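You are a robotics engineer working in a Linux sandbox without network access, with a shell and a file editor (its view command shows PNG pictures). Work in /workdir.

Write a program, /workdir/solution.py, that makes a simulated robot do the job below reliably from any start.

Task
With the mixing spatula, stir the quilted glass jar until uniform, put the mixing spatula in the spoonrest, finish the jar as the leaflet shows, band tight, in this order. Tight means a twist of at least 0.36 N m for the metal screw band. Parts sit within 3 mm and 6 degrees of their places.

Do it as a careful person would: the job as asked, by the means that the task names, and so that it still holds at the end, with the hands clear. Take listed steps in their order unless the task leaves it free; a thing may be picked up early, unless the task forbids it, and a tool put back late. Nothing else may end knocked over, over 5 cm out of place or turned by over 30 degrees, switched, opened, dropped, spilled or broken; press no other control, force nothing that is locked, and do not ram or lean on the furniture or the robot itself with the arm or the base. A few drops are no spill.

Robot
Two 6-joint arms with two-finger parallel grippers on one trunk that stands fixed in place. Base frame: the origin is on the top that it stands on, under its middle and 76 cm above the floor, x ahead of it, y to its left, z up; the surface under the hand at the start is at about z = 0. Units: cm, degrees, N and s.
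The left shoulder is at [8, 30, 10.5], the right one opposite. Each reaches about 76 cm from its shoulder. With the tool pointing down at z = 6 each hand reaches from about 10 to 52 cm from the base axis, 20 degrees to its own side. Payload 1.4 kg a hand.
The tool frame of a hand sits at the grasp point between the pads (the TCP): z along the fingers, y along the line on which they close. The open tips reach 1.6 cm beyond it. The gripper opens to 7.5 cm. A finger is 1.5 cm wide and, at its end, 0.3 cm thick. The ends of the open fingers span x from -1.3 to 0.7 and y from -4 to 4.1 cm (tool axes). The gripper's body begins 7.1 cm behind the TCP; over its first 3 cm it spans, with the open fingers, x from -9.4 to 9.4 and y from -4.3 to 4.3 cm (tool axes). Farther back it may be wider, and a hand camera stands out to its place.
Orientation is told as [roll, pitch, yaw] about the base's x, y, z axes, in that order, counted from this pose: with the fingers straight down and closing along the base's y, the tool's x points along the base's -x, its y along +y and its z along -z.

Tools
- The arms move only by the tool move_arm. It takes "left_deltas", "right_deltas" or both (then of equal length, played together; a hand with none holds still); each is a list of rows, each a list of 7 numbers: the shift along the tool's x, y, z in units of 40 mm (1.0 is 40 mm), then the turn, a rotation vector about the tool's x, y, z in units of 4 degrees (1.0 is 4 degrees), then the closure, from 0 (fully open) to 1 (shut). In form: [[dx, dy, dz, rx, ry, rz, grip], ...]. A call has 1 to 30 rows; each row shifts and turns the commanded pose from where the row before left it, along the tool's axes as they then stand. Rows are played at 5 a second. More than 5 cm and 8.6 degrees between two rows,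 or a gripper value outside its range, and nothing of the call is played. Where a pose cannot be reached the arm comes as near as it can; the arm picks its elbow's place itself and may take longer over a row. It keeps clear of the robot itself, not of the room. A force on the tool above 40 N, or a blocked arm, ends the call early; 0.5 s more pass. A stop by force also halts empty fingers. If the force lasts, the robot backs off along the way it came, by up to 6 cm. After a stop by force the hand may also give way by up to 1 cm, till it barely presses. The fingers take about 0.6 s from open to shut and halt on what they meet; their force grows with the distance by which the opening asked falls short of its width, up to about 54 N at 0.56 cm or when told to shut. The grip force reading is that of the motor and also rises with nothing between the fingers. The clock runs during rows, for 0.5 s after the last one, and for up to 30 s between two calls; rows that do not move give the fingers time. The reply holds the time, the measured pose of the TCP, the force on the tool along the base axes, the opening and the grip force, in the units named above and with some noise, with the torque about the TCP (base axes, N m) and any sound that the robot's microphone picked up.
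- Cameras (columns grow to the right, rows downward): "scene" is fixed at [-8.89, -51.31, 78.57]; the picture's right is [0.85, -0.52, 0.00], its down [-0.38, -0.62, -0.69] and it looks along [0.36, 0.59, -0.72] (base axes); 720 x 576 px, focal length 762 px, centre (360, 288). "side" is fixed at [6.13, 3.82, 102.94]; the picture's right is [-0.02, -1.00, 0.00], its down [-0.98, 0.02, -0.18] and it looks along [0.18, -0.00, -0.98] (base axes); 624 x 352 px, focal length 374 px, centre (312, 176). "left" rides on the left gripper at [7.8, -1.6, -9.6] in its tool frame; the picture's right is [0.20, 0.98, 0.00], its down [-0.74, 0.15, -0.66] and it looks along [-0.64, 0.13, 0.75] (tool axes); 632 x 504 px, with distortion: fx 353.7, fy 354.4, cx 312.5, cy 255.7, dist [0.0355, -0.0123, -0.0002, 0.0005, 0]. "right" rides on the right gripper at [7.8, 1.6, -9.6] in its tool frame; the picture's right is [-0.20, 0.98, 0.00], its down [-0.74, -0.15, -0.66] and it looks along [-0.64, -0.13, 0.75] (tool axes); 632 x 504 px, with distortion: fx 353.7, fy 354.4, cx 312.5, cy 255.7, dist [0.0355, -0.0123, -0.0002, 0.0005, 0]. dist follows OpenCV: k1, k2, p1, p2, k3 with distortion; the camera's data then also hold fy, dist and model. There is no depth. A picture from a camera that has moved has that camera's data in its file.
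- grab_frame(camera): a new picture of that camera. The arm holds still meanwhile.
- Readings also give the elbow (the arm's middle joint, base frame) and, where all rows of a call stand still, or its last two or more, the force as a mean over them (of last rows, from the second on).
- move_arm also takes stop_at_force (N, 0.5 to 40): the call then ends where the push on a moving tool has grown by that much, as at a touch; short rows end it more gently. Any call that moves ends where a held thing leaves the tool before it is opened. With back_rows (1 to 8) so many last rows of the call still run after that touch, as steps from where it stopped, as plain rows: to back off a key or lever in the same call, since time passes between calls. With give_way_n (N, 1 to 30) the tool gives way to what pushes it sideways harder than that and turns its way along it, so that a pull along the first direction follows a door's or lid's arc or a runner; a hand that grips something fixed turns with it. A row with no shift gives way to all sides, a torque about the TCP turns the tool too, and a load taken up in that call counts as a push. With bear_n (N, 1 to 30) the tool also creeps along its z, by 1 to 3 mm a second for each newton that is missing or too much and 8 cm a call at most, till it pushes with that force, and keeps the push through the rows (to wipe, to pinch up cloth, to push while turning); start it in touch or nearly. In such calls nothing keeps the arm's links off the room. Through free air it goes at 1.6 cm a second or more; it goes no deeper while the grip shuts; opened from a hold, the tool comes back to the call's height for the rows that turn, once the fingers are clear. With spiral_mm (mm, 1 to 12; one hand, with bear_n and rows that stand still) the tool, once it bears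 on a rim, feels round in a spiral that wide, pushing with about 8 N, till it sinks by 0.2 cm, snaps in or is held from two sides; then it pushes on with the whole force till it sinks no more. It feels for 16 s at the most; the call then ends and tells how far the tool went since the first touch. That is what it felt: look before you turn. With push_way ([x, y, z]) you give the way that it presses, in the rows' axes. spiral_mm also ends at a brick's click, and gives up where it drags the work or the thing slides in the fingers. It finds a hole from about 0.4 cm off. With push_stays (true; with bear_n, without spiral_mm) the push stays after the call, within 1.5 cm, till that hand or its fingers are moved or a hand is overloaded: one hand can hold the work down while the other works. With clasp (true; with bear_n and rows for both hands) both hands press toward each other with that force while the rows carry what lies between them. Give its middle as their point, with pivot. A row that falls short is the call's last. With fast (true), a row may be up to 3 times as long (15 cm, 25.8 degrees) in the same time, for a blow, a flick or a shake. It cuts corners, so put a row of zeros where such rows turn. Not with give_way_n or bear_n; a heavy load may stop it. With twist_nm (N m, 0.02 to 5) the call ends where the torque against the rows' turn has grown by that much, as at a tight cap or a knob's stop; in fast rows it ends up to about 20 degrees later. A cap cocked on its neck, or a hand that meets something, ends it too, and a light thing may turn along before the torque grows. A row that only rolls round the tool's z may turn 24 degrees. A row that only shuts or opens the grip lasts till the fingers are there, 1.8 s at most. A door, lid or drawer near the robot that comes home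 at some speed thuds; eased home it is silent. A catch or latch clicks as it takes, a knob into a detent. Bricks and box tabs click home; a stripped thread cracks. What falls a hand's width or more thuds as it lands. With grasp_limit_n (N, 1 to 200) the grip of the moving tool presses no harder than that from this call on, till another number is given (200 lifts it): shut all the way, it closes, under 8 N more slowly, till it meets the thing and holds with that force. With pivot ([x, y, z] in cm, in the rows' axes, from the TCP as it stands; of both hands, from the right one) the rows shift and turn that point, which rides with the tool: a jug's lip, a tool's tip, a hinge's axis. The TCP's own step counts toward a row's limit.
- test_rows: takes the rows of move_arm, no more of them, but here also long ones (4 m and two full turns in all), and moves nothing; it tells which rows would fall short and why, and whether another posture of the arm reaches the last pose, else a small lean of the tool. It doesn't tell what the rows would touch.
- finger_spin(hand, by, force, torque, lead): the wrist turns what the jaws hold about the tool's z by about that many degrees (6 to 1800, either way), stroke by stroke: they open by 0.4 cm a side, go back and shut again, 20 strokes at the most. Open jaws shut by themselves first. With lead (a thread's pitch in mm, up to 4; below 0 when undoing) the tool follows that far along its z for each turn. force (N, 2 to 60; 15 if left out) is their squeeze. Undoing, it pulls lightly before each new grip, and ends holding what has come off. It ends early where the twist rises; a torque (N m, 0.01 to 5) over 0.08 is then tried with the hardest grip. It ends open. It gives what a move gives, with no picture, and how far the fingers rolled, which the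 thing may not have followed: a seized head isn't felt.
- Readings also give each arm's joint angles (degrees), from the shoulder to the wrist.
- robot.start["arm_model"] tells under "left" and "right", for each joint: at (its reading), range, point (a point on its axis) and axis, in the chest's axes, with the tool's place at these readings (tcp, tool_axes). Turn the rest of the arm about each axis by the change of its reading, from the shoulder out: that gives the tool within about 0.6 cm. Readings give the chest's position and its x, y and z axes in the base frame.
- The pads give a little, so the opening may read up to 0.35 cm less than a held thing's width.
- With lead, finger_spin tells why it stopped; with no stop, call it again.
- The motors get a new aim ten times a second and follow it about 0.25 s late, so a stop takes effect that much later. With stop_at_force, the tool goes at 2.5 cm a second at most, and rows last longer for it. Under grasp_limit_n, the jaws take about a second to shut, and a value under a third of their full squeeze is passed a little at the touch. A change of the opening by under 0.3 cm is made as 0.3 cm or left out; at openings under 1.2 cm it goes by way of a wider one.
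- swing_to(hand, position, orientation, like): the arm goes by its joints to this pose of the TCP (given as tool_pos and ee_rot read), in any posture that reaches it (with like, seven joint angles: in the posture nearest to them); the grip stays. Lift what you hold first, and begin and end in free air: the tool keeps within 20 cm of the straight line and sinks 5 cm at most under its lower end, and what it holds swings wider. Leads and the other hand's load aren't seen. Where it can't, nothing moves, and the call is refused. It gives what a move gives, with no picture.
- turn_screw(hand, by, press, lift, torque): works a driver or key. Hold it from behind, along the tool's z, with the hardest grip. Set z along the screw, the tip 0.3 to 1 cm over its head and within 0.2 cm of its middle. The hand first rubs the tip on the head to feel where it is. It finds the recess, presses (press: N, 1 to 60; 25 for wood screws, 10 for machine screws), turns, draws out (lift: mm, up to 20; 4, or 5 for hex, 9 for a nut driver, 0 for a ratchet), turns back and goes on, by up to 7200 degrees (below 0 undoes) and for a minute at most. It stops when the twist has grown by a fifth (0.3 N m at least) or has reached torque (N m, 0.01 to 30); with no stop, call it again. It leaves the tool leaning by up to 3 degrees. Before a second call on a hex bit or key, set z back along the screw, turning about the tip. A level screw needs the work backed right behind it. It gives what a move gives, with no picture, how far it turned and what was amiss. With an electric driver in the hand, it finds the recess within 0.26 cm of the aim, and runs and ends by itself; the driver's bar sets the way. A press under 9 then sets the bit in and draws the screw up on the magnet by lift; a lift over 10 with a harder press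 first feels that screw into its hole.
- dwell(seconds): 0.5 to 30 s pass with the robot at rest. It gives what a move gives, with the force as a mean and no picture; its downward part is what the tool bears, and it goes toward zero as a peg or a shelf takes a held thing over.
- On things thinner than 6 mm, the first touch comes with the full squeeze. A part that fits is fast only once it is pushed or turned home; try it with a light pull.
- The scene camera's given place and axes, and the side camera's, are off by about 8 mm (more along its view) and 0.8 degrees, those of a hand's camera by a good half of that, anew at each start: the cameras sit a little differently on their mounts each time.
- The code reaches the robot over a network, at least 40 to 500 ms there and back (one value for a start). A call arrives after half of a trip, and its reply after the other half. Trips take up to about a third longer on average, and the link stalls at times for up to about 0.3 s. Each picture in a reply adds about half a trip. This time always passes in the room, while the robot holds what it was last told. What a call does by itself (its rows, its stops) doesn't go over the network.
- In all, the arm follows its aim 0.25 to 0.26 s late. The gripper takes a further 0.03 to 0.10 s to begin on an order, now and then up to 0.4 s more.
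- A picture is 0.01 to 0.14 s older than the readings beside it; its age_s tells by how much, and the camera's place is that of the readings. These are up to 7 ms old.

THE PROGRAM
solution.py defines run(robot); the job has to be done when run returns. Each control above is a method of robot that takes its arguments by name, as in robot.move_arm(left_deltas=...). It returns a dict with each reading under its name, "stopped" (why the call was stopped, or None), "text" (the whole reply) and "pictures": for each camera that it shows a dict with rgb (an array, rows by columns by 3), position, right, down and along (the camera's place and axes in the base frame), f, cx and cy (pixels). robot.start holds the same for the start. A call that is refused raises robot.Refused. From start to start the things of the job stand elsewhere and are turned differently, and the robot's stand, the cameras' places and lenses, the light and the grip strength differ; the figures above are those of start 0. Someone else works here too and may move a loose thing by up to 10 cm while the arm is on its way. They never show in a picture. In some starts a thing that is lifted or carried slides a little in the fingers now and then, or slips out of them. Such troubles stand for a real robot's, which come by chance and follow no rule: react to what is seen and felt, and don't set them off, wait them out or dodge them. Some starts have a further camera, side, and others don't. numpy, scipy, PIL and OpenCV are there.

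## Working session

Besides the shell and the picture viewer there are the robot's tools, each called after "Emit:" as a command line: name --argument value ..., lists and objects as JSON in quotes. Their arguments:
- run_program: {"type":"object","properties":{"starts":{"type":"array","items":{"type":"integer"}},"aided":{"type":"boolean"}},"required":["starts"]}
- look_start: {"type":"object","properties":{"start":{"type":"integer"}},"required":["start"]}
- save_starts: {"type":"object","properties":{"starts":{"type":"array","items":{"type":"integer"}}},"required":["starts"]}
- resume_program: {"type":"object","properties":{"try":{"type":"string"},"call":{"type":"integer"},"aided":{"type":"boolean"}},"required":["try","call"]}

Start 0 reads:
t: 0.0
left_tool_pos: [39.69, 29.52, 11.25]
left_ee_rot: [-0.4, 0.9, 0.2]
left_wrist_force: [-0.3, 0.7, 0.4]
left_wrist_torque: [0.03, 0.0, 0.04]
left_grip_width: 7.5
left_grip_force: 0.1
left_joint angles: [0.5, 25.3, 0.0, 76.6, 79.0, 89.6, 0.7]
left_elbow: [19.31, 29.91, 34.4]
right_tool_pos: [39.73, -29.57, 11.92]
right_ee_rot: [0.4, 1.8, -0.3]
right_wrist_force: [0.8, -0.4, 0.5]
right_wrist_torque: [0.04, 0.01, 0.0]
right_grip_width: 7.5
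right_grip_force: 0.0
right_joint angles: [0.4, 26.3, 0.0, 73.7, 81.7, 89.6, 0.7]
right_elbow: [19.7, -29.9, 34.21]
chest position: [0.02, -0.01, 10.49]
chest axes: [[1.0, 0.0, 0.0], [0.0, 1.0, 0.0], [0.0, 0.0, 1.0]]
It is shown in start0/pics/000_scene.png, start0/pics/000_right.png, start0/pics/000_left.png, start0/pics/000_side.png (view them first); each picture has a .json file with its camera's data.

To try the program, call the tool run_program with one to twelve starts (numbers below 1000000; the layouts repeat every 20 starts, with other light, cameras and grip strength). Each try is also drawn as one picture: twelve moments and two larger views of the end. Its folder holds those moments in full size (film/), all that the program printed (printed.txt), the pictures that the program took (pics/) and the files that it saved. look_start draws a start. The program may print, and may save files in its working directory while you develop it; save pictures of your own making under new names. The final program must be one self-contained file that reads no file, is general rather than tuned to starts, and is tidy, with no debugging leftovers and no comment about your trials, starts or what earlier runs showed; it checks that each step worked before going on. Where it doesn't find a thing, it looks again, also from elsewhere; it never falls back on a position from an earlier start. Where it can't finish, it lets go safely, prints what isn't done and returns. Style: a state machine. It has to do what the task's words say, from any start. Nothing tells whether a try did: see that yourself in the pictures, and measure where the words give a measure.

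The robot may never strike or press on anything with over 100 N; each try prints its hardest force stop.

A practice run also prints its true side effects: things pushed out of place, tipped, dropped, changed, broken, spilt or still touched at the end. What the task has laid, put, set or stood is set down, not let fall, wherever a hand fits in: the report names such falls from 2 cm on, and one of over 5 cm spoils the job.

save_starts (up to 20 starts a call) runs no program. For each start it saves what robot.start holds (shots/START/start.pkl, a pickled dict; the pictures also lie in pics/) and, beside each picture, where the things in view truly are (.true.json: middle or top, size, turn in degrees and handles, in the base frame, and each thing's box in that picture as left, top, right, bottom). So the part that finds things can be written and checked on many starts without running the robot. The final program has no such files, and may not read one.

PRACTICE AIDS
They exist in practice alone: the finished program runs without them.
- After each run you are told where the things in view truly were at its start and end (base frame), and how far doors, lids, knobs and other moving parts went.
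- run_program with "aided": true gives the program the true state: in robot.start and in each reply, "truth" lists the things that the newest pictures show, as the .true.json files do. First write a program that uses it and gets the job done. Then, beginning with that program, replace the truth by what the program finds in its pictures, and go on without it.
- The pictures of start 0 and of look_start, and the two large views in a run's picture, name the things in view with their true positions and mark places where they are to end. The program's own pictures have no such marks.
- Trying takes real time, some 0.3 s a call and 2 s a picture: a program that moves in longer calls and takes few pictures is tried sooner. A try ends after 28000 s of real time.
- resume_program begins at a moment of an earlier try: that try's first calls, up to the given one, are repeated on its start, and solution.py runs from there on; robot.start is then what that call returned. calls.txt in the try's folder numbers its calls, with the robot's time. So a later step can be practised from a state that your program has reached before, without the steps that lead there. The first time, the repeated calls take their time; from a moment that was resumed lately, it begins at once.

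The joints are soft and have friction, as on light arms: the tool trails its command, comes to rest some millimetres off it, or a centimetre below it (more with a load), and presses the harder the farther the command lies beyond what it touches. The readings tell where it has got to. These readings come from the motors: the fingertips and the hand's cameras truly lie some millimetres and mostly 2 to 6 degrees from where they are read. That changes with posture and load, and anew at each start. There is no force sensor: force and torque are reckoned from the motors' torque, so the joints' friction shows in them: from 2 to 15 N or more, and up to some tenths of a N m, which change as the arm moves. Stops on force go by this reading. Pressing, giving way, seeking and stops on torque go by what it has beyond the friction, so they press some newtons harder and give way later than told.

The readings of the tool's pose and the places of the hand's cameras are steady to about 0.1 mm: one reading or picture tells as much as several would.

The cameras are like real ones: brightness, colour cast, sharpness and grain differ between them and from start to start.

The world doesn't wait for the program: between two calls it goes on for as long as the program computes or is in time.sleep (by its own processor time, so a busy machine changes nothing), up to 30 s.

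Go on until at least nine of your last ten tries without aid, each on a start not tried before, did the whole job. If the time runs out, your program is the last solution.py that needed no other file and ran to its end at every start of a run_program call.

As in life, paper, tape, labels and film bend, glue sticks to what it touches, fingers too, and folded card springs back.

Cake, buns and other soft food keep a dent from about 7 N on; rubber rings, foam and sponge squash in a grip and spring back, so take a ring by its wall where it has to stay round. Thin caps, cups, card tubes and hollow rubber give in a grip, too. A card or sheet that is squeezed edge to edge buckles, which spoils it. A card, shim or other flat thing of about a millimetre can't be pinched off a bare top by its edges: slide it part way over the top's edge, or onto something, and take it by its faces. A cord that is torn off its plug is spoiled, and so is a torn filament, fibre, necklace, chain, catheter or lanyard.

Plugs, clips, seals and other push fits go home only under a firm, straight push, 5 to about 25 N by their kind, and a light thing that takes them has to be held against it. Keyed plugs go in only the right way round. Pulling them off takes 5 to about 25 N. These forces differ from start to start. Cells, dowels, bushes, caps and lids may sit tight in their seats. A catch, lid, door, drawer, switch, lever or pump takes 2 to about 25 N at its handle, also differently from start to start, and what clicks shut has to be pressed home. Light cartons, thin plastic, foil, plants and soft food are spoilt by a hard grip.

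```bash
cd /workdir && ls -laR . | head -50 && for f in start0/pics/*.json; do echo $f; cat $f; echo; done; nproc; free -g; python3 -c "import cv2, scipy, numpy; print(cv2.__version__, scipy.__version__, numpy.__version__)"; pip list 2>/dev/null
```

```text
.:
total 16
drwxr-xr-x  4 agent agent 4096 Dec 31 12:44 .
drwxr-xr-x 22 root  root  4096 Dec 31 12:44 ..
drwxr-xr-x  2 agent agent 4096 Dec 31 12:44 pics
drwxr-xr-x  3 agent agent 4096 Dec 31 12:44 start0

./pics:
total 8
drwxr-xr-x 2 agent agent 4096 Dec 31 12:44 .
drwxr-xr-x 4 agent agent 4096 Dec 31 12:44 ..

./start0:
total 12
drwxr-xr-x 3 agent agent 4096 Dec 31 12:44 .
drwxr-xr-x 4 agent agent 4096 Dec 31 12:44 ..
drwxr-xr-x 2 agent agent 4096 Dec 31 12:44 pics

./start0/pics:
total 1724
drwxr-xr-x 2 agent agent   4096 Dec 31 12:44 .
drwxr-xr-x 3 agent agent   4096 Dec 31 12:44 ..
-rw-r--r-- 1 agent agent    270 Jan  1  1970 000_left.json
-rw-r--r-- 1 agent agent 367770 Jan  1  1970 000_left.png
-rw-r--r-- 1 agent agent    275 Jan  1  1970 000_right.json
-rw-r--r-- 1 agent agent 445140 Jan  1  1970 000_right.png
-rw-r--r-- 1 agent agent    193 Jan  1  1970 000_scene.json
-rw-r--r-- 1 agent agent 608983 Jan  1  1970 000_scene.png
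-rw-r--r-- 1 agent agent    191 Jan  1  1970 000_side.json
-rw-r--r-- 1 agent agent 311324 Jan  1  1970 000_side.png
start0/pics/000_left.json
{"position": [32.03, 27.9, 21.08], "right": [-0.2071, 0.9783, -0.004], "down": [0.7485, 0.161, 0.6433], "along": [0.63, 0.1302, -0.7657], "f": 353.7, "cx": 312.5, "cy": 255.7, "fy": 354.4, "dist": [0.0355, -0.0123, -0.0002, 0.0005, 0], "model": "radial", "age_s": 0.028}
start0/pics/000_right.json
{"position": [32.12, -27.96, 21.83], "right": [0.2076, 0.9782, 0.0004], "down": [0.758, -0.1611, 0.6321], "along": [0.6184, -0.1308, -0.7749], "f": 353.7, "cx": 312.5, "cy": 255.7, "fy": 354.4, "dist": [0.0355, -0.0123, -0.0002, 0.0005, 0], "model": "radial", "age_s": 0.053}
start0/pics/000_scene.json
{"position": [-8.89, -51.31, 78.57], "right": [0.8522, -0.5233, 0.0], "down": [-0.3778, -0.6153, -0.6919], "along": [0.362, 0.5896, -0.722], "f": 761.6, "cx": 360.0, "cy": 288.0, "age_s": 0.04}
start0/pics/000_side.json
{"position": [6.13, 3.82, 102.94], "right": [-0.0226, -0.9997, 0.0], "down": [-0.9834, 0.0222, -0.18], "along": [0.18, -0.0041, -0.9837], "f": 374.4, "cx": 312.0, "cy": 176.0, "age_s": 0.027}
2
               total        used        free      shared  buff/cache   available
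Mem:               3           0           3           0           0           3
Swap:              0           0           0
4.12.0 1.16.1 2.3.5
```

View /workdir/start0/pics/000_scene.png

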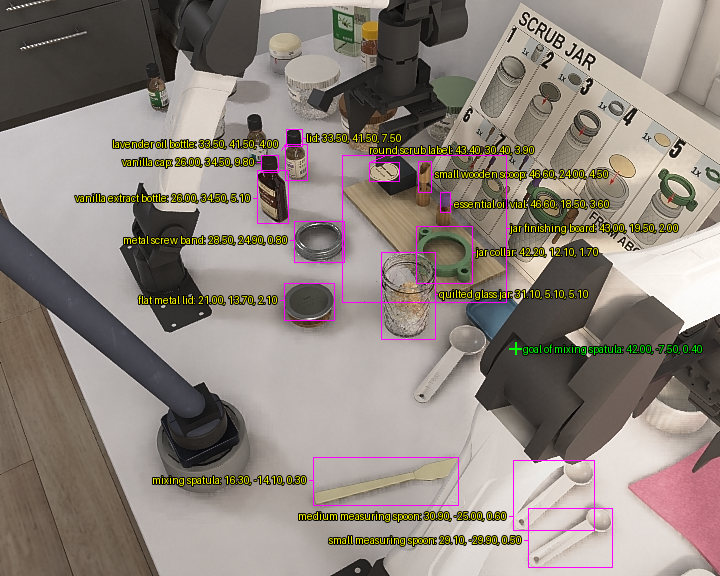

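View /workdir/start0/pics/000_right.png

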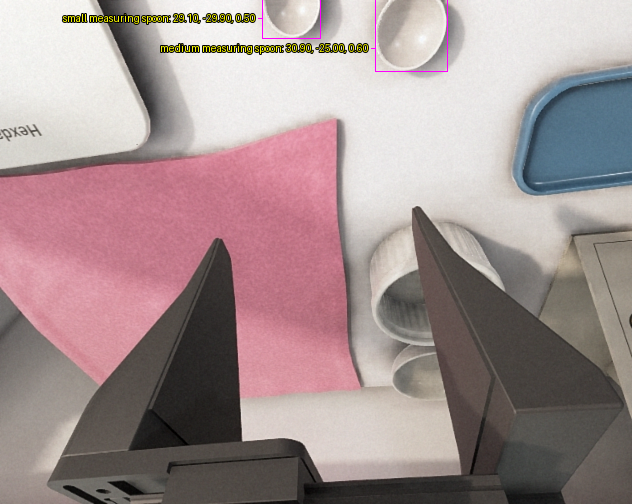

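View /workdir/start0/pics/000_left.png

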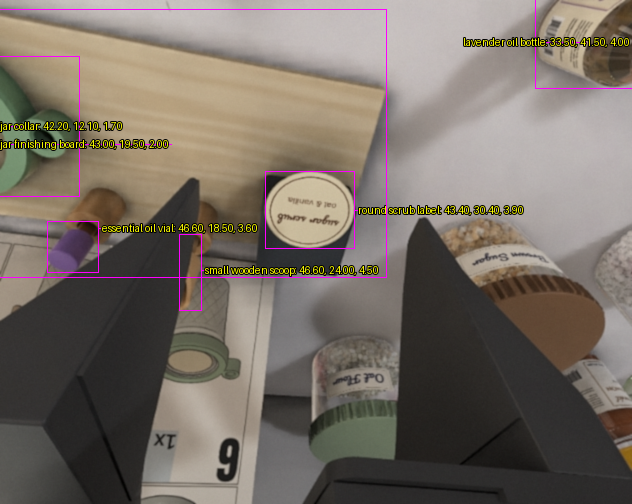

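View /workdir/start0/pics/000_side.png

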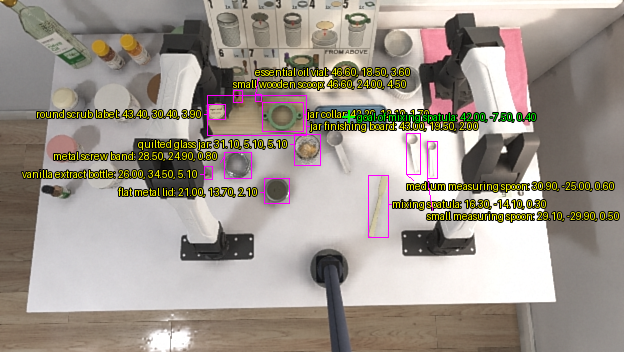

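Emit:
save_starts --starts '[0,1,2,3,4,5,6,7,8,9,10,11,12,13,14,15,16,17,18,19]'

```text
shots/0: start.pkl, pics/000_scene.true.json, pics/000_right.true.json, pics/000_left.true.json, pics/000_side.true.json
shots/1: start.pkl, pics/000_scene.true.json, pics/000_right.true.json, pics/000_left.true.json, pics/000_side.true.json
shots/2: start.pkl, pics/000_scene.true.json, pics/000_right.true.json, pics/000_left.true.json, pics/000_side.true.json
shots/3: start.pkl, pics/000_scene.true.json, pics/000_right.true.json, pics/000_left.true.json, pics/000_side.true.json
shots/4: start.pkl, pics/000_scene.true.json, pics/000_right.true.json, pics/000_left.true.json, pics/000_side.true.json
shots/5: start.pkl, pics/000_scene.true.json, pics/000_right.true.json, pics/000_left.true.json, pics/000_side.true.json
shots/6: start.pkl, pics/000_scene.true.json, pics/000_right.true.json, pics/000_left.true.json, pics/000_side.true.json
shots/7: start.pkl, pics/000_scene.true.json, pics/000_right.true.json, pics/000_left.true.json, pics/000_side.true.json
shots/8: start.pkl, pics/000_scene.true.json, pics/000_right.true.json, pics/000_left.true.json, pics/000_side.true.json
shots/9: start.pkl, pics/000_scene.true.json, pics/000_right.true.json, pics/000_left.true.json, pics/000_side.true.json
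shots/10: start.pkl, pics/000_scene.true.json, pics/000_right.true.json, pics/000_left.true.json, pics/000_side.true.json
shots/11: start.pkl, pics/000_scene.true.json, pics/000_right.true.json, pics/000_left.true.json, pics/000_side.true.json
shots/12: start.pkl, pics/000_scene.true.json, pics/000_right.true.json, pics/000_left.true.json, pics/000_side.true.json
shots/13: start.pkl, pics/000_scene.true.json, pics/000_right.true.json, pics/000_left.true.json, pics/000_side.true.json
shots/14: start.pkl, pics/000_scene.true.json, pics/000_right.true.json, pics/000_left.true.json, pics/000_side.true.json
shots/15: start.pkl, pics/000_scene.true.json, pics/000_right.true.json, pics/000_left.true.json, pics/000_side.true.json
shots/16: start.pkl, pics/000_scene.true.json, pics/000_right.true.json, pics/000_left.true.json, pics/000_side.true.json
shots/17: start.pkl, pics/000_scene.true.json, pics/000_right.true.json, pics/000_left.true.json, pics/000_side.true.json
shots/18: start.pkl, pics/000_scene.true.json, pics/000_right.true.json, pics/000_left.true.json, pics/000_side.true.json
shots/19: start.pkl, pics/000_scene.true.json, pics/000_right.true.json, pics/000_left.true.json, pics/000_side.true.json
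```

```bash
cd /workdir && ls shots/0/pics; python3 -c "
import pickle,json
d=pickle.load(open('shots/0/start.pkl','rb'))
for k,v in d.items():
    if k=='pictures':
        for c,p in v.items(): print(c,{a:(b if a!='rgb' else b.shape) for a,b in p.items()})
    else: print(k,v)
"; cat shots/0/pics/000_scene.true.json; echo; cat shots/0/pics/000_side.true.json
```

```text
000_left.json
000_left.png
000_left.true.json
000_right.json
000_right.png
000_right.true.json
000_scene.json
000_scene.png
000_scene.true.json
000_side.json
000_side.png
000_side.true.json
stopped None
text t: 0.0
left_tool_pos: [39.69, 29.52, 11.25]
left_ee_rot: [-0.4, 0.9, 0.2]
left_wrist_force: [-0.3, 0.7, 0.4]
left_wrist_torque: [0.03, 0.0, 0.04]
left_grip_width: 7.5
left_grip_force: 0.1
left_joint angles: [0.5, 25.3, 0.0, 76.6, 79.0, 89.6, 0.7]
left_elbow: [19.31, 29.91, 34.4]
right_tool_pos: [39.73, -29.57, 11.92]
right_ee_rot: [0.4, 1.8, -0.3]
right_wrist_force: [0.8, -0.4, 0.5]
right_wrist_torque: [0.04, 0.01, 0.0]
right_grip_width: 7.5
right_grip_force: 0.0
right_joint angles: [0.4, 26.3, 0.0, 73.7, 81.7, 89.6, 0.7]
right_elbow: [19.7, -29.9, 34.21]
chest position: [0.02, -0.01, 10.49]
chest axes: [[1.0, 0.0, 0.0], [0.0, 1.0, 0.0], [0.0, 0.0, 1.0]]
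t 0.0
left_tool_pos [39.69, 29.52, 11.25]
left_ee_rot [-0.4, 0.9, 0.2]
left_wrist_force [-0.3, 0.7, 0.4]
left_wrist_torque [0.03, 0.0, 0.04]
left_grip_width 7.5
left_grip_force 0.1
left_joint angles [0.5, 25.3, 0.0, 76.6, 79.0, 89.6, 0.7]
left_elbow [19.31, 29.91, 34.4]
right_tool_pos [39.73, -29.57, 11.92]
right_ee_rot [0.4, 1.8, -0.3]
right_wrist_force [0.8, -0.4, 0.5]
right_wrist_torque [0.04, 0.01, 0.0]
right_grip_width 7.5
right_grip_force 0.0
right_joint angles [0.4, 26.3, 0.0, 73.7, 81.7, 89.6, 0.7]
right_elbow [19.7, -29.9, 34.21]
chest position [0.02, -0.01, 10.49]
chest axes [[1.0, 0.0, 0.0], [0.0, 1.0, 0.0], [0.0, 0.0, 1.0]]
scene {'position': array([ -8.89, -51.31,  78.57]), 'right': array([ 0.8522, -0.5233,  0.    ]), 'down': array([-0.3778, -0.6153, -0.6919]), 'along': array([ 0.362 ,  0.5896, -0.722 ]), 'f': 761.6, 'cx': 360.0, 'cy': 288.0, 'age_s': 0.04, 'rgb': (576, 720, 3)}
right {'position': array([ 32.12, -27.96,  21.83]), 'right': array([2.076e-01, 9.782e-01, 4.000e-04]), 'down': array([ 0.758 , -0.1611,  0.6321]), 'along': array([ 0.6184, -0.1308, -0.7749]), 'f': 353.7, 'cx': 312.5, 'cy': 255.7, 'fy': 354.4, 'dist': array([ 0.0355, -0.0123, -0.0002,  0.0005,  0.    ]), 'model': 'radial', 'age_s': 0.053, 'rgb': (504, 632, 3)}
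left {'position': array([32.03, 27.9 , 21.08]), 'right': array([-0.2071,  0.9783, -0.004 ]), 'down': array([0.7485, 0.161 , 0.6433]), 'along': array([ 0.63  ,  0.1302, -0.7657]), 'f': 353.7, 'cx': 312.5, 'cy': 255.7, 'fy': 354.4, 'dist': array([ 0.0355, -0.0123, -0.0002,  0.0005,  0.    ]), 'model': 'radial', 'age_s': 0.028, 'rgb': (504, 632, 3)}
side {'position': array([  6.13,   3.82, 102.94]), 'right': array([-0.0226, -0.9997,  0.    ]), 'down': array([-0.9834,  0.0222, -0.18  ]), 'along': array([ 0.18  , -0.0041, -0.9837]), 'f': 374.4, 'cx': 312.0, 'cy': 176.0, 'age_s': 0.027, 'rgb': (352, 624, 3)}
arm_model {'left': {'at': [0.48, 25.27, 0.0, 76.61, 79.05, 89.55, 0.72], 'range': [[-148.0, 173.0], [-88.0, 118.0], [0.0, 0.0], [2.0, 175.0], [-88.0, 88.0], [2.0, 178.0], [-118.0, 118.0]], 'point': [[6.0, 30.0, -4.09], [8.0, 29.98, 0.0], [8.0, 29.98, 0.0], [19.27, 29.89, 23.88], [44.48, 29.68, 24.7], [48.31, 29.65, 17.24], [44.3, 29.65, 13.77]], 'axis': [[0.0, 0.0, -1.0], [0.0083, 1.0, 0.0], [0.0, 0.0, 0.0], [0.0083, 1.0, 0.0], [0.0083, 1.0, 0.0], [0.9998, -0.0083, -0.0163], [0.0164, 0.0077, 0.9998]], 'slides': [False, False, False, False, False, False, False], 'tcp': [39.69, 29.53, 0.75], 'tool_axes': [[-0.9999, -0.0042, 0.0164], [-0.0044, 1.0, -0.0076], [-0.0164, -0.0077, -0.9998]]}, 'right': {'at': [0.43, 26.34, 0.0, 73.73, 81.74, 89.58, 0.69], 'range': [[-148.0, 173.0], [-88.0, 118.0], [0.0, 0.0], [2.0, 175.0], [-88.0, 88.0], [2.0, 178.0], [-118.0, 118.0]], 'point': [[6.0, -30.0, -4.09], [8.0, -29.98, 0.0], [8.0, -29.98, 0.0], [19.71, -29.9, 23.66], [44.88, -29.71, 25.29], [48.6, -29.68, 17.77], [44.54, -29.69, 14.37]], 'axis': [[0.0, 0.0, 1.0], [-0.0074, 1.0, 0.0], [0.0, 0.0, 0.0], [-0.0074, 1.0, 0.0], [-0.0074, 1.0, 0.0], [-0.9995, -0.0074, 0.0314], [-0.0315, 0.007,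 -0.9995]], 'slides': [False, False, False, False, False, False, False], 'tcp': [39.73, -29.58, 1.41], 'tool_axes': [[-0.9995, 0.0046, 0.0315], [0.0048, 1.0, 0.0069], [-0.0315, 0.007, -0.9995]]}}
{"time_s": 0.0, "things": [{"name": "mixing spatula", "centre": [16.3, -14.1, 0.3], "size": [17.5, 2.1, 0.5], "yaw": -16.0, "tilt": 0, "foot_top_z": [0.0, 0.5], "box": [313, 457, 458, 505]}, {"name": "quilted glass jar", "centre": [31.1, 5.1, 5.1], "size": [6.6, 6.6, 10.1], "yaw": -90.0, "tilt": 0, "foot_top_z": [0.0, 10.1], "box": [381, 252, 435, 339]}, {"name": "spoonrest inside", "top": [42.0, -7.5, 0.4], "size": [20.0, 6.0], "yaw": -90.0}, {"name": "flat metal lid", "centre": [21.0, 13.7, 2.1], "size": [6.8, 6.8, 0.2], "yaw": -93.0, "tilt": 0, "foot_top_z": [2.0, 2.2], "box": [284, 283, 334, 320]}, {"name": "round scrub label", "centre": [43.4, 30.4, 3.9], "size": [4.8, 4.8, 0.0], "yaw": -90.0, "tilt": 0, "foot_top_z": [3.9, 4.0], "box": [369, 162, 399, 181]}, {"name": "jar collar", "centre": [42.2, 12.1, 1.7], "size": [11.6, 8.1, 1.5], "yaw": -90.0, "tilt": 0, "foot_top_z": [0.9, 2.4], "box": [416, 226, 472, 283]}, {"name": "small wooden scoop", "centre": [46.6, 24.0, 4.5], "size": [1.8, 1.8, 7.2], "yaw": -90.0, "tilt": 0, "foot_top_z": [0.9, 8.1], "box": [418, 161, 431, 192]}, {"name": "essential oil vial", "centre": [46.6, 18.5, 3.6], "size": [1.4, 1.4, 5.4], "yaw": -90.0, "tilt": 0, "foot_top_z": [0.9, 6.3], "box": [440, 192, 450, 212]}, {"name": "metal screw band", "centre": [28.5, 24.9, 0.8], "size": [7.3, 7.3, 1.6], "yaw": -60.0, "tilt": 0, "foot_top_z": [0.0, 1.6], "box": [294, 221, 344, 262]}, {"name": "jar finishing board", "centre": [43.0, 19.5, 2.0], "size": [28.0, 11.0, 3.9], "yaw": -90.0, "tilt": 0, "foot_top_z": [0.0, 3.9], "box": [342, 155, 506, 302]}, {"name":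 "lid", "centre": [33.5, 41.5, 7.5], "size": [2.4, 2.4, 1.8], "yaw": -80.0, "tilt": 0, "foot_top_z": [6.6, 8.4], "box": [286, 129, 302, 146]}, {"name": "vanilla cap", "centre": [26.0, 34.5, 9.8], "size": [2.4, 2.4, 1.5], "yaw": -78.0, "tilt": 0, "foot_top_z": [9.0, 10.5], "box": [261, 155, 278, 172]}, {"name": "medium measuring spoon", "centre": [30.9, -25.0, 0.6], "size": [11.6, 3.3, 1.2], "yaw": 7.0, "tilt": 0, "foot_top_z": [0.0, 1.3], "box": [513, 460, 594, 530]}, {"name": "small measuring spoon", "centre": [29.1, -29.9, 0.5], "size": [10.6, 2.7, 1.0], "yaw": -2.0, "tilt": 0, "foot_top_z": [0.0, 1.0], "box": [528, 508, 612, 567]}, {"name": "lavender oil bottle", "centre": [33.5, 41.5, 4.0], "size": [3.2, 3.2, 8.0], "yaw": -80.0, "tilt": 0, "foot_top_z": [0.0, 8.0], "box": [285, 144, 307, 180]}, {"name": "vanilla extract bottle", "centre": [26.0, 34.5, 5.1], "size": [4.6, 2.5, 10.2], "yaw": -78.0, "tilt": 0, "foot_top_z": [0.0, 10.2], "box": [257, 170, 288, 223]}]}
{"time_s": 0.0, "things": [{"name": "mixing spatula", "centre": [16.3, -14.1, 0.3], "size": [17.5, 2.1, 0.5], "yaw": -16.0, "tilt": 0, "foot_top_z": [0.0, 0.5], "box": [368, 175, 388, 237]}, {"name": "quilted glass jar", "centre": [31.1, 5.1, 5.1], "size": [6.6, 6.6, 10.1], "yaw": -90.0, "tilt": 0, "foot_top_z": [0.0, 10.1], "box": [294, 134, 320, 165]}, {"name": "spoonrest inside", "top": [42.0, -7.5, 0.4], "size": [20.0, 6.0], "yaw": -90.0}, {"name": "flat metal lid", "centre": [21.0, 13.7, 2.1], "size": [6.8, 6.8, 0.2], "yaw": -93.0, "tilt": 0, "foot_top_z": [2.0, 2.2], "box": [264, 178, 289, 203]}, {"name": "round scrub label", "centre": [43.4, 30.4, 3.9], "size": [4.8, 4.8, 0.0], "yaw": -90.0, "tilt": 0, "foot_top_z": [3.9, 4.0], "box": [208, 104, 225, 119]}, {"name": "jar collar", "centre": [42.2, 12.1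, 1.7], "size": [11.6, 8.1, 1.5], "yaw": -90.0, "tilt": 0, "foot_top_z": [0.9, 2.4], "box": [262, 102, 303, 131]}, {"name": "small wooden scoop", "centre": [46.6, 24.0, 4.5], "size": [1.8, 1.8, 7.2], "yaw": -90.0, "tilt": 0, "foot_top_z": [0.9, 8.1], "box": [233, 90, 242, 102]}, {"name": "essential oil vial", "centre": [46.6, 18.5, 3.6], "size": [1.4, 1.4, 5.4], "yaw": -90.0, "tilt": 0, "foot_top_z": [0.9, 6.3], "box": [255, 94, 261, 101]}, {"name": "metal screw band", "centre": [28.5, 24.9, 0.8], "size": [7.3, 7.3, 1.6], "yaw": -60.0, "tilt": 0, "foot_top_z": [0.0, 1.6], "box": [224, 152, 251, 178]}, {"name": "jar finishing board", "centre": [43.0, 19.5, 2.0], "size": [28.0, 11.0, 3.9], "yaw": -90.0, "tilt": 0, "foot_top_z": [0.0, 3.9], "box": [207, 95, 306, 135]}, {"name": "lid", "centre": [33.5, 41.5, 7.5], "size": [2.4, 2.4, 1.8], "yaw": -80.0, "tilt": 0, "foot_top_z": [6.6, 8.4]}, {"name": "vanilla cap", "centre": [26.0, 34.5, 9.8], "size": [2.4, 2.4, 1.5], "yaw": -78.0, "tilt": 0, "foot_top_z": [9.0, 10.5]}, {"name": "medium measuring spoon", "centre": [30.9, -25.0, 0.6], "size": [11.6, 3.3, 1.2], "yaw": 7.0, "tilt": 0, "foot_top_z": [0.0, 1.3], "box": [406, 133, 420, 174]}, {"name": "small measuring spoon", "centre": [29.1, -29.9, 0.5], "size": [10.6, 2.7, 1.0], "yaw": -2.0, "tilt": 0, "foot_top_z": [0.0, 1.0], "box": [427, 141, 437, 178]}, {"name": "lavender oil bottle", "centre": [33.5, 41.5, 4.0], "size": [3.2, 3.2, 8.0], "yaw": -80.0, "tilt": 0, "foot_top_z": [0.0, 8.0]}, {"name": "vanilla extract bottle", "centre": [26.0, 34.5, 5.1], "size": [4.6, 2.5, 10.2], "yaw": -78.0, "tilt": 0, "foot_top_z": [0.0, 10.2], "box": [204, 166, 212, 179]}]}
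```

```bash
cd /workdir && mkdir -p tmp && python3 -c "
import pickle,cv2,numpy as np
ims=[]
for s in range(20):
    d=pickle.load(open(f'shots/{s}/start.pkl','rb'))
    print(s,list(d['pictures'].keys()),[ (p['rgb'].shape,p['f']) for p in d['pictures'].values()], d['pictures']['scene']['position'],d['left_tool_pos'],d['right_tool_pos'],d['chest position'])
    im=d['pictures']['scene']['rgb'][:,:,::-1].copy()
    cv2.putText(im,str(s),(10,40),0,1.2,(0,0,255),3)
    ims.append(cv2.resize(im,(720,576)))
for k in range(5):
    g=np.vstack([np.hstack(ims[4*k:4*k+2]),np.hstack(ims[4*k+2:4*k+4])])
    cv2.imwrite(f'tmp/scenes{k}.png',g)
"
```

```text
0 ['scene', 'right', 'left', 'side'] [((576, 720, 3), 761.6), ((504, 632, 3), 353.7), ((504, 632, 3), 353.7), ((352, 624, 3), 374.4)] [ -8.89 -51.31  78.57] [39.69, 29.52, 11.25] [39.73, -29.57, 11.92] [0.02, -0.01, 10.49]
1 ['scene', 'right', 'left', 'side'] [((576, 720, 3), 791.3), ((504, 632, 3), 353.7), ((504, 632, 3), 353.7), ((352, 624, 3), 404.9)] [-44.86  77.94  80.68] [39.77, 29.51, 11.21] [39.76, -29.55, 11.92] [0.01, 0.01, 10.49]
2 ['scene', 'right', 'left', 'side'] [((576, 720, 3), 779.4), ((504, 632, 3), 353.7), ((504, 632, 3), 353.7), ((352, 624, 3), 472.5)] [-11.32 -38.51  86.57] [39.69, 29.53, 11.27] [39.75, -29.54, 11.91] [-0.01, 0.0, 10.48]
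3 ['scene', 'right', 'left', 'side'] [((576, 720, 3), 791.3), ((504, 632, 3), 353.7), ((504, 632, 3), 353.7), ((352, 624, 3), 483.6)] [-11.78 -36.72  84.12] [39.66, 29.46, 11.28] [39.82, -29.59, 11.95] [0.0, 0.02, 10.5]
4 ['scene', 'right', 'left', 'side'] [((576, 720, 3), 791.3), ((504, 632, 3), 353.7), ((504, 632, 3), 353.7), ((352, 624, 3), 403.5)] [-11.66 -43.42  80.63] [39.75, 29.51, 11.25] [39.92, -29.58, 11.93] [0.0, 0.01, 10.49]
5 ['scene', 'right', 'left', 'side'] [((576, 720, 3), 762.2), ((504, 632, 3), 353.7), ((504, 632, 3), 353.7), ((352, 624, 3), 483.6)] [-16.26 -47.01  77.73] [39.74, 29.52, 10.77] [39.68, -29.54, 11.93] [0.0, 0.0, 10.49]
6 ['scene', 'right', 'left', 'side'] [((576, 720, 3), 746.3), ((504, 632, 3), 353.7), ((504, 632, 3), 353.7), ((352, 624, 3), 415.8)] [-12.58 -50.26  72.6 ] [39.69, 29.53, 11.63] [39.38, -29.54, 12.34] [-0.01, -0.01, 10.49]
7 ['scene', 'right', 'left', 'side'] [((576, 720, 3), 791.3), ((504, 632, 3), 353.7), ((504, 632, 3), 353.7), ((352, 624, 3), 386.9)] [-17.83 -66.45 107.63] [39.73, 29.57, 11.28] [39.68, -29.54, 11.96] [0.0, -0.01, 10.51]
8 ['scene', 'right', 'left', 'side'] [((576, 720, 3), 790.0), ((504, 632, 3), 353.7), ((504, 632, 3), 353.7), ((352, 624, 3), 483.6)] [ -6.76 -33.67  87.22] [39.63, 29.5, 11.3] [39.79, -29.51, 11.94] [-0.01, 0.01, 10.5]
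9 ['scene', 'right', 'left', 'side'] [((576, 720, 3), 791.3), ((504, 632, 3), 353.7), ((504, 632, 3), 353.7), ((352, 624, 3), 432.9)] [ -9.3  -45.29  80.39] [39.66, 29.56, 11.29] [39.77, -29.51, 11.9] [-0.0, 0.01, 10.51]
10 ['scene', 'right', 'left', 'side'] [((576, 720, 3), 777.5), ((504, 632, 3), 353.7), ((504, 632, 3), 353.7), ((352, 624, 3), 457.8)] [-21.54 -39.78  80.56] [39.7, 29.58, 11.29] [39.7, -29.63, 11.93] [0.01, -0.01, 10.5]
11 ['scene', 'right', 'left', 'side'] [((576, 720, 3), 791.3), ((504, 632, 3), 353.7), ((504, 632, 3), 353.7), ((352, 624, 3), 442.0)] [-11.94 -76.91 101.33] [39.72, 29.55, 11.47] [39.46, -29.53, 12.13] [0.0, 0.0, 10.5]
12 ['scene', 'right', 'left', 'side'] [((576, 720, 3), 756.9), ((504, 632, 3), 353.7), ((504, 632, 3), 353.7), ((352, 624, 3), 483.6)] [-15.17 -50.66  76.58] [39.78, 29.56, 10.31] [39.78, -29.54, 12.63] [-0.01, -0.0, 10.5]
13 ['scene', 'right', 'left', 'side'] [((576, 720, 3), 791.3), ((504, 632, 3), 353.7), ((504, 632, 3), 353.7), ((352, 624, 3), 446.4)] [-13.49 -42.13  77.38] [39.23, 29.51, 11.33] [39.91, -29.53, 11.9] [0.01, -0.01, 10.5]
14 ['scene', 'right', 'left', 'side'] [((576, 720, 3), 736.3), ((504, 632, 3), 353.7), ((504, 632, 3), 353.7), ((352, 624, 3), 394.2)] [-23.47 -56.7   64.02] [39.68, 29.49, 11.24] [39.67, -29.55, 11.91] [0.02, -0.0, 10.49]
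15 ['scene', 'right', 'left', 'side'] [((576, 720, 3), 791.3), ((504, 632, 3), 353.7), ((504, 632, 3), 353.7), ((352, 624, 3), 483.6)] [ -0.7  -45.96  83.34] [39.69, 29.53, 11.2] [39.72, -29.58, 11.9] [0.02, 0.01, 10.48]
16 ['scene', 'right', 'left', 'side'] [((576, 720, 3), 784.4), ((504, 632, 3), 353.7), ((504, 632, 3), 353.7), ((352, 624, 3), 483.6)] [-15.11 -40.88  80.71] [39.68, 29.47, 11.82] [39.42, -29.57, 12.47] [-0.0, -0.01, 10.49]
17 ['scene', 'right', 'left', 'side'] [((576, 720, 3), 699.9), ((504, 632, 3), 353.7), ((504, 632, 3), 353.7), ((352, 624, 3), 400.1)] [ 68.24 -53.44  62.56] [39.65, 29.53, 11.27] [39.68, -29.53, 11.94] [-0.0, 0.01, 10.51]
18 ['scene', 'right', 'left', 'side'] [((576, 720, 3), 777.5), ((504, 632, 3), 353.7), ((504, 632, 3), 353.7), ((352, 624, 3), 483.6)] [ -2.65 -47.71  80.2 ] [39.21, 29.57, 11.33] [39.79, -29.52, 11.9] [0.01, -0.01, 10.49]
19 ['scene', 'right', 'left', 'side'] [((576, 720, 3), 758.1), ((504, 632, 3), 353.7), ((504, 632, 3), 353.7), ((352, 624, 3), 434.6)] [ -4.79 -53.32  76.35] [39.71, 29.54, 11.29] [39.89, -29.57, 11.93] [-0.01, 0.0, 10.51]
```

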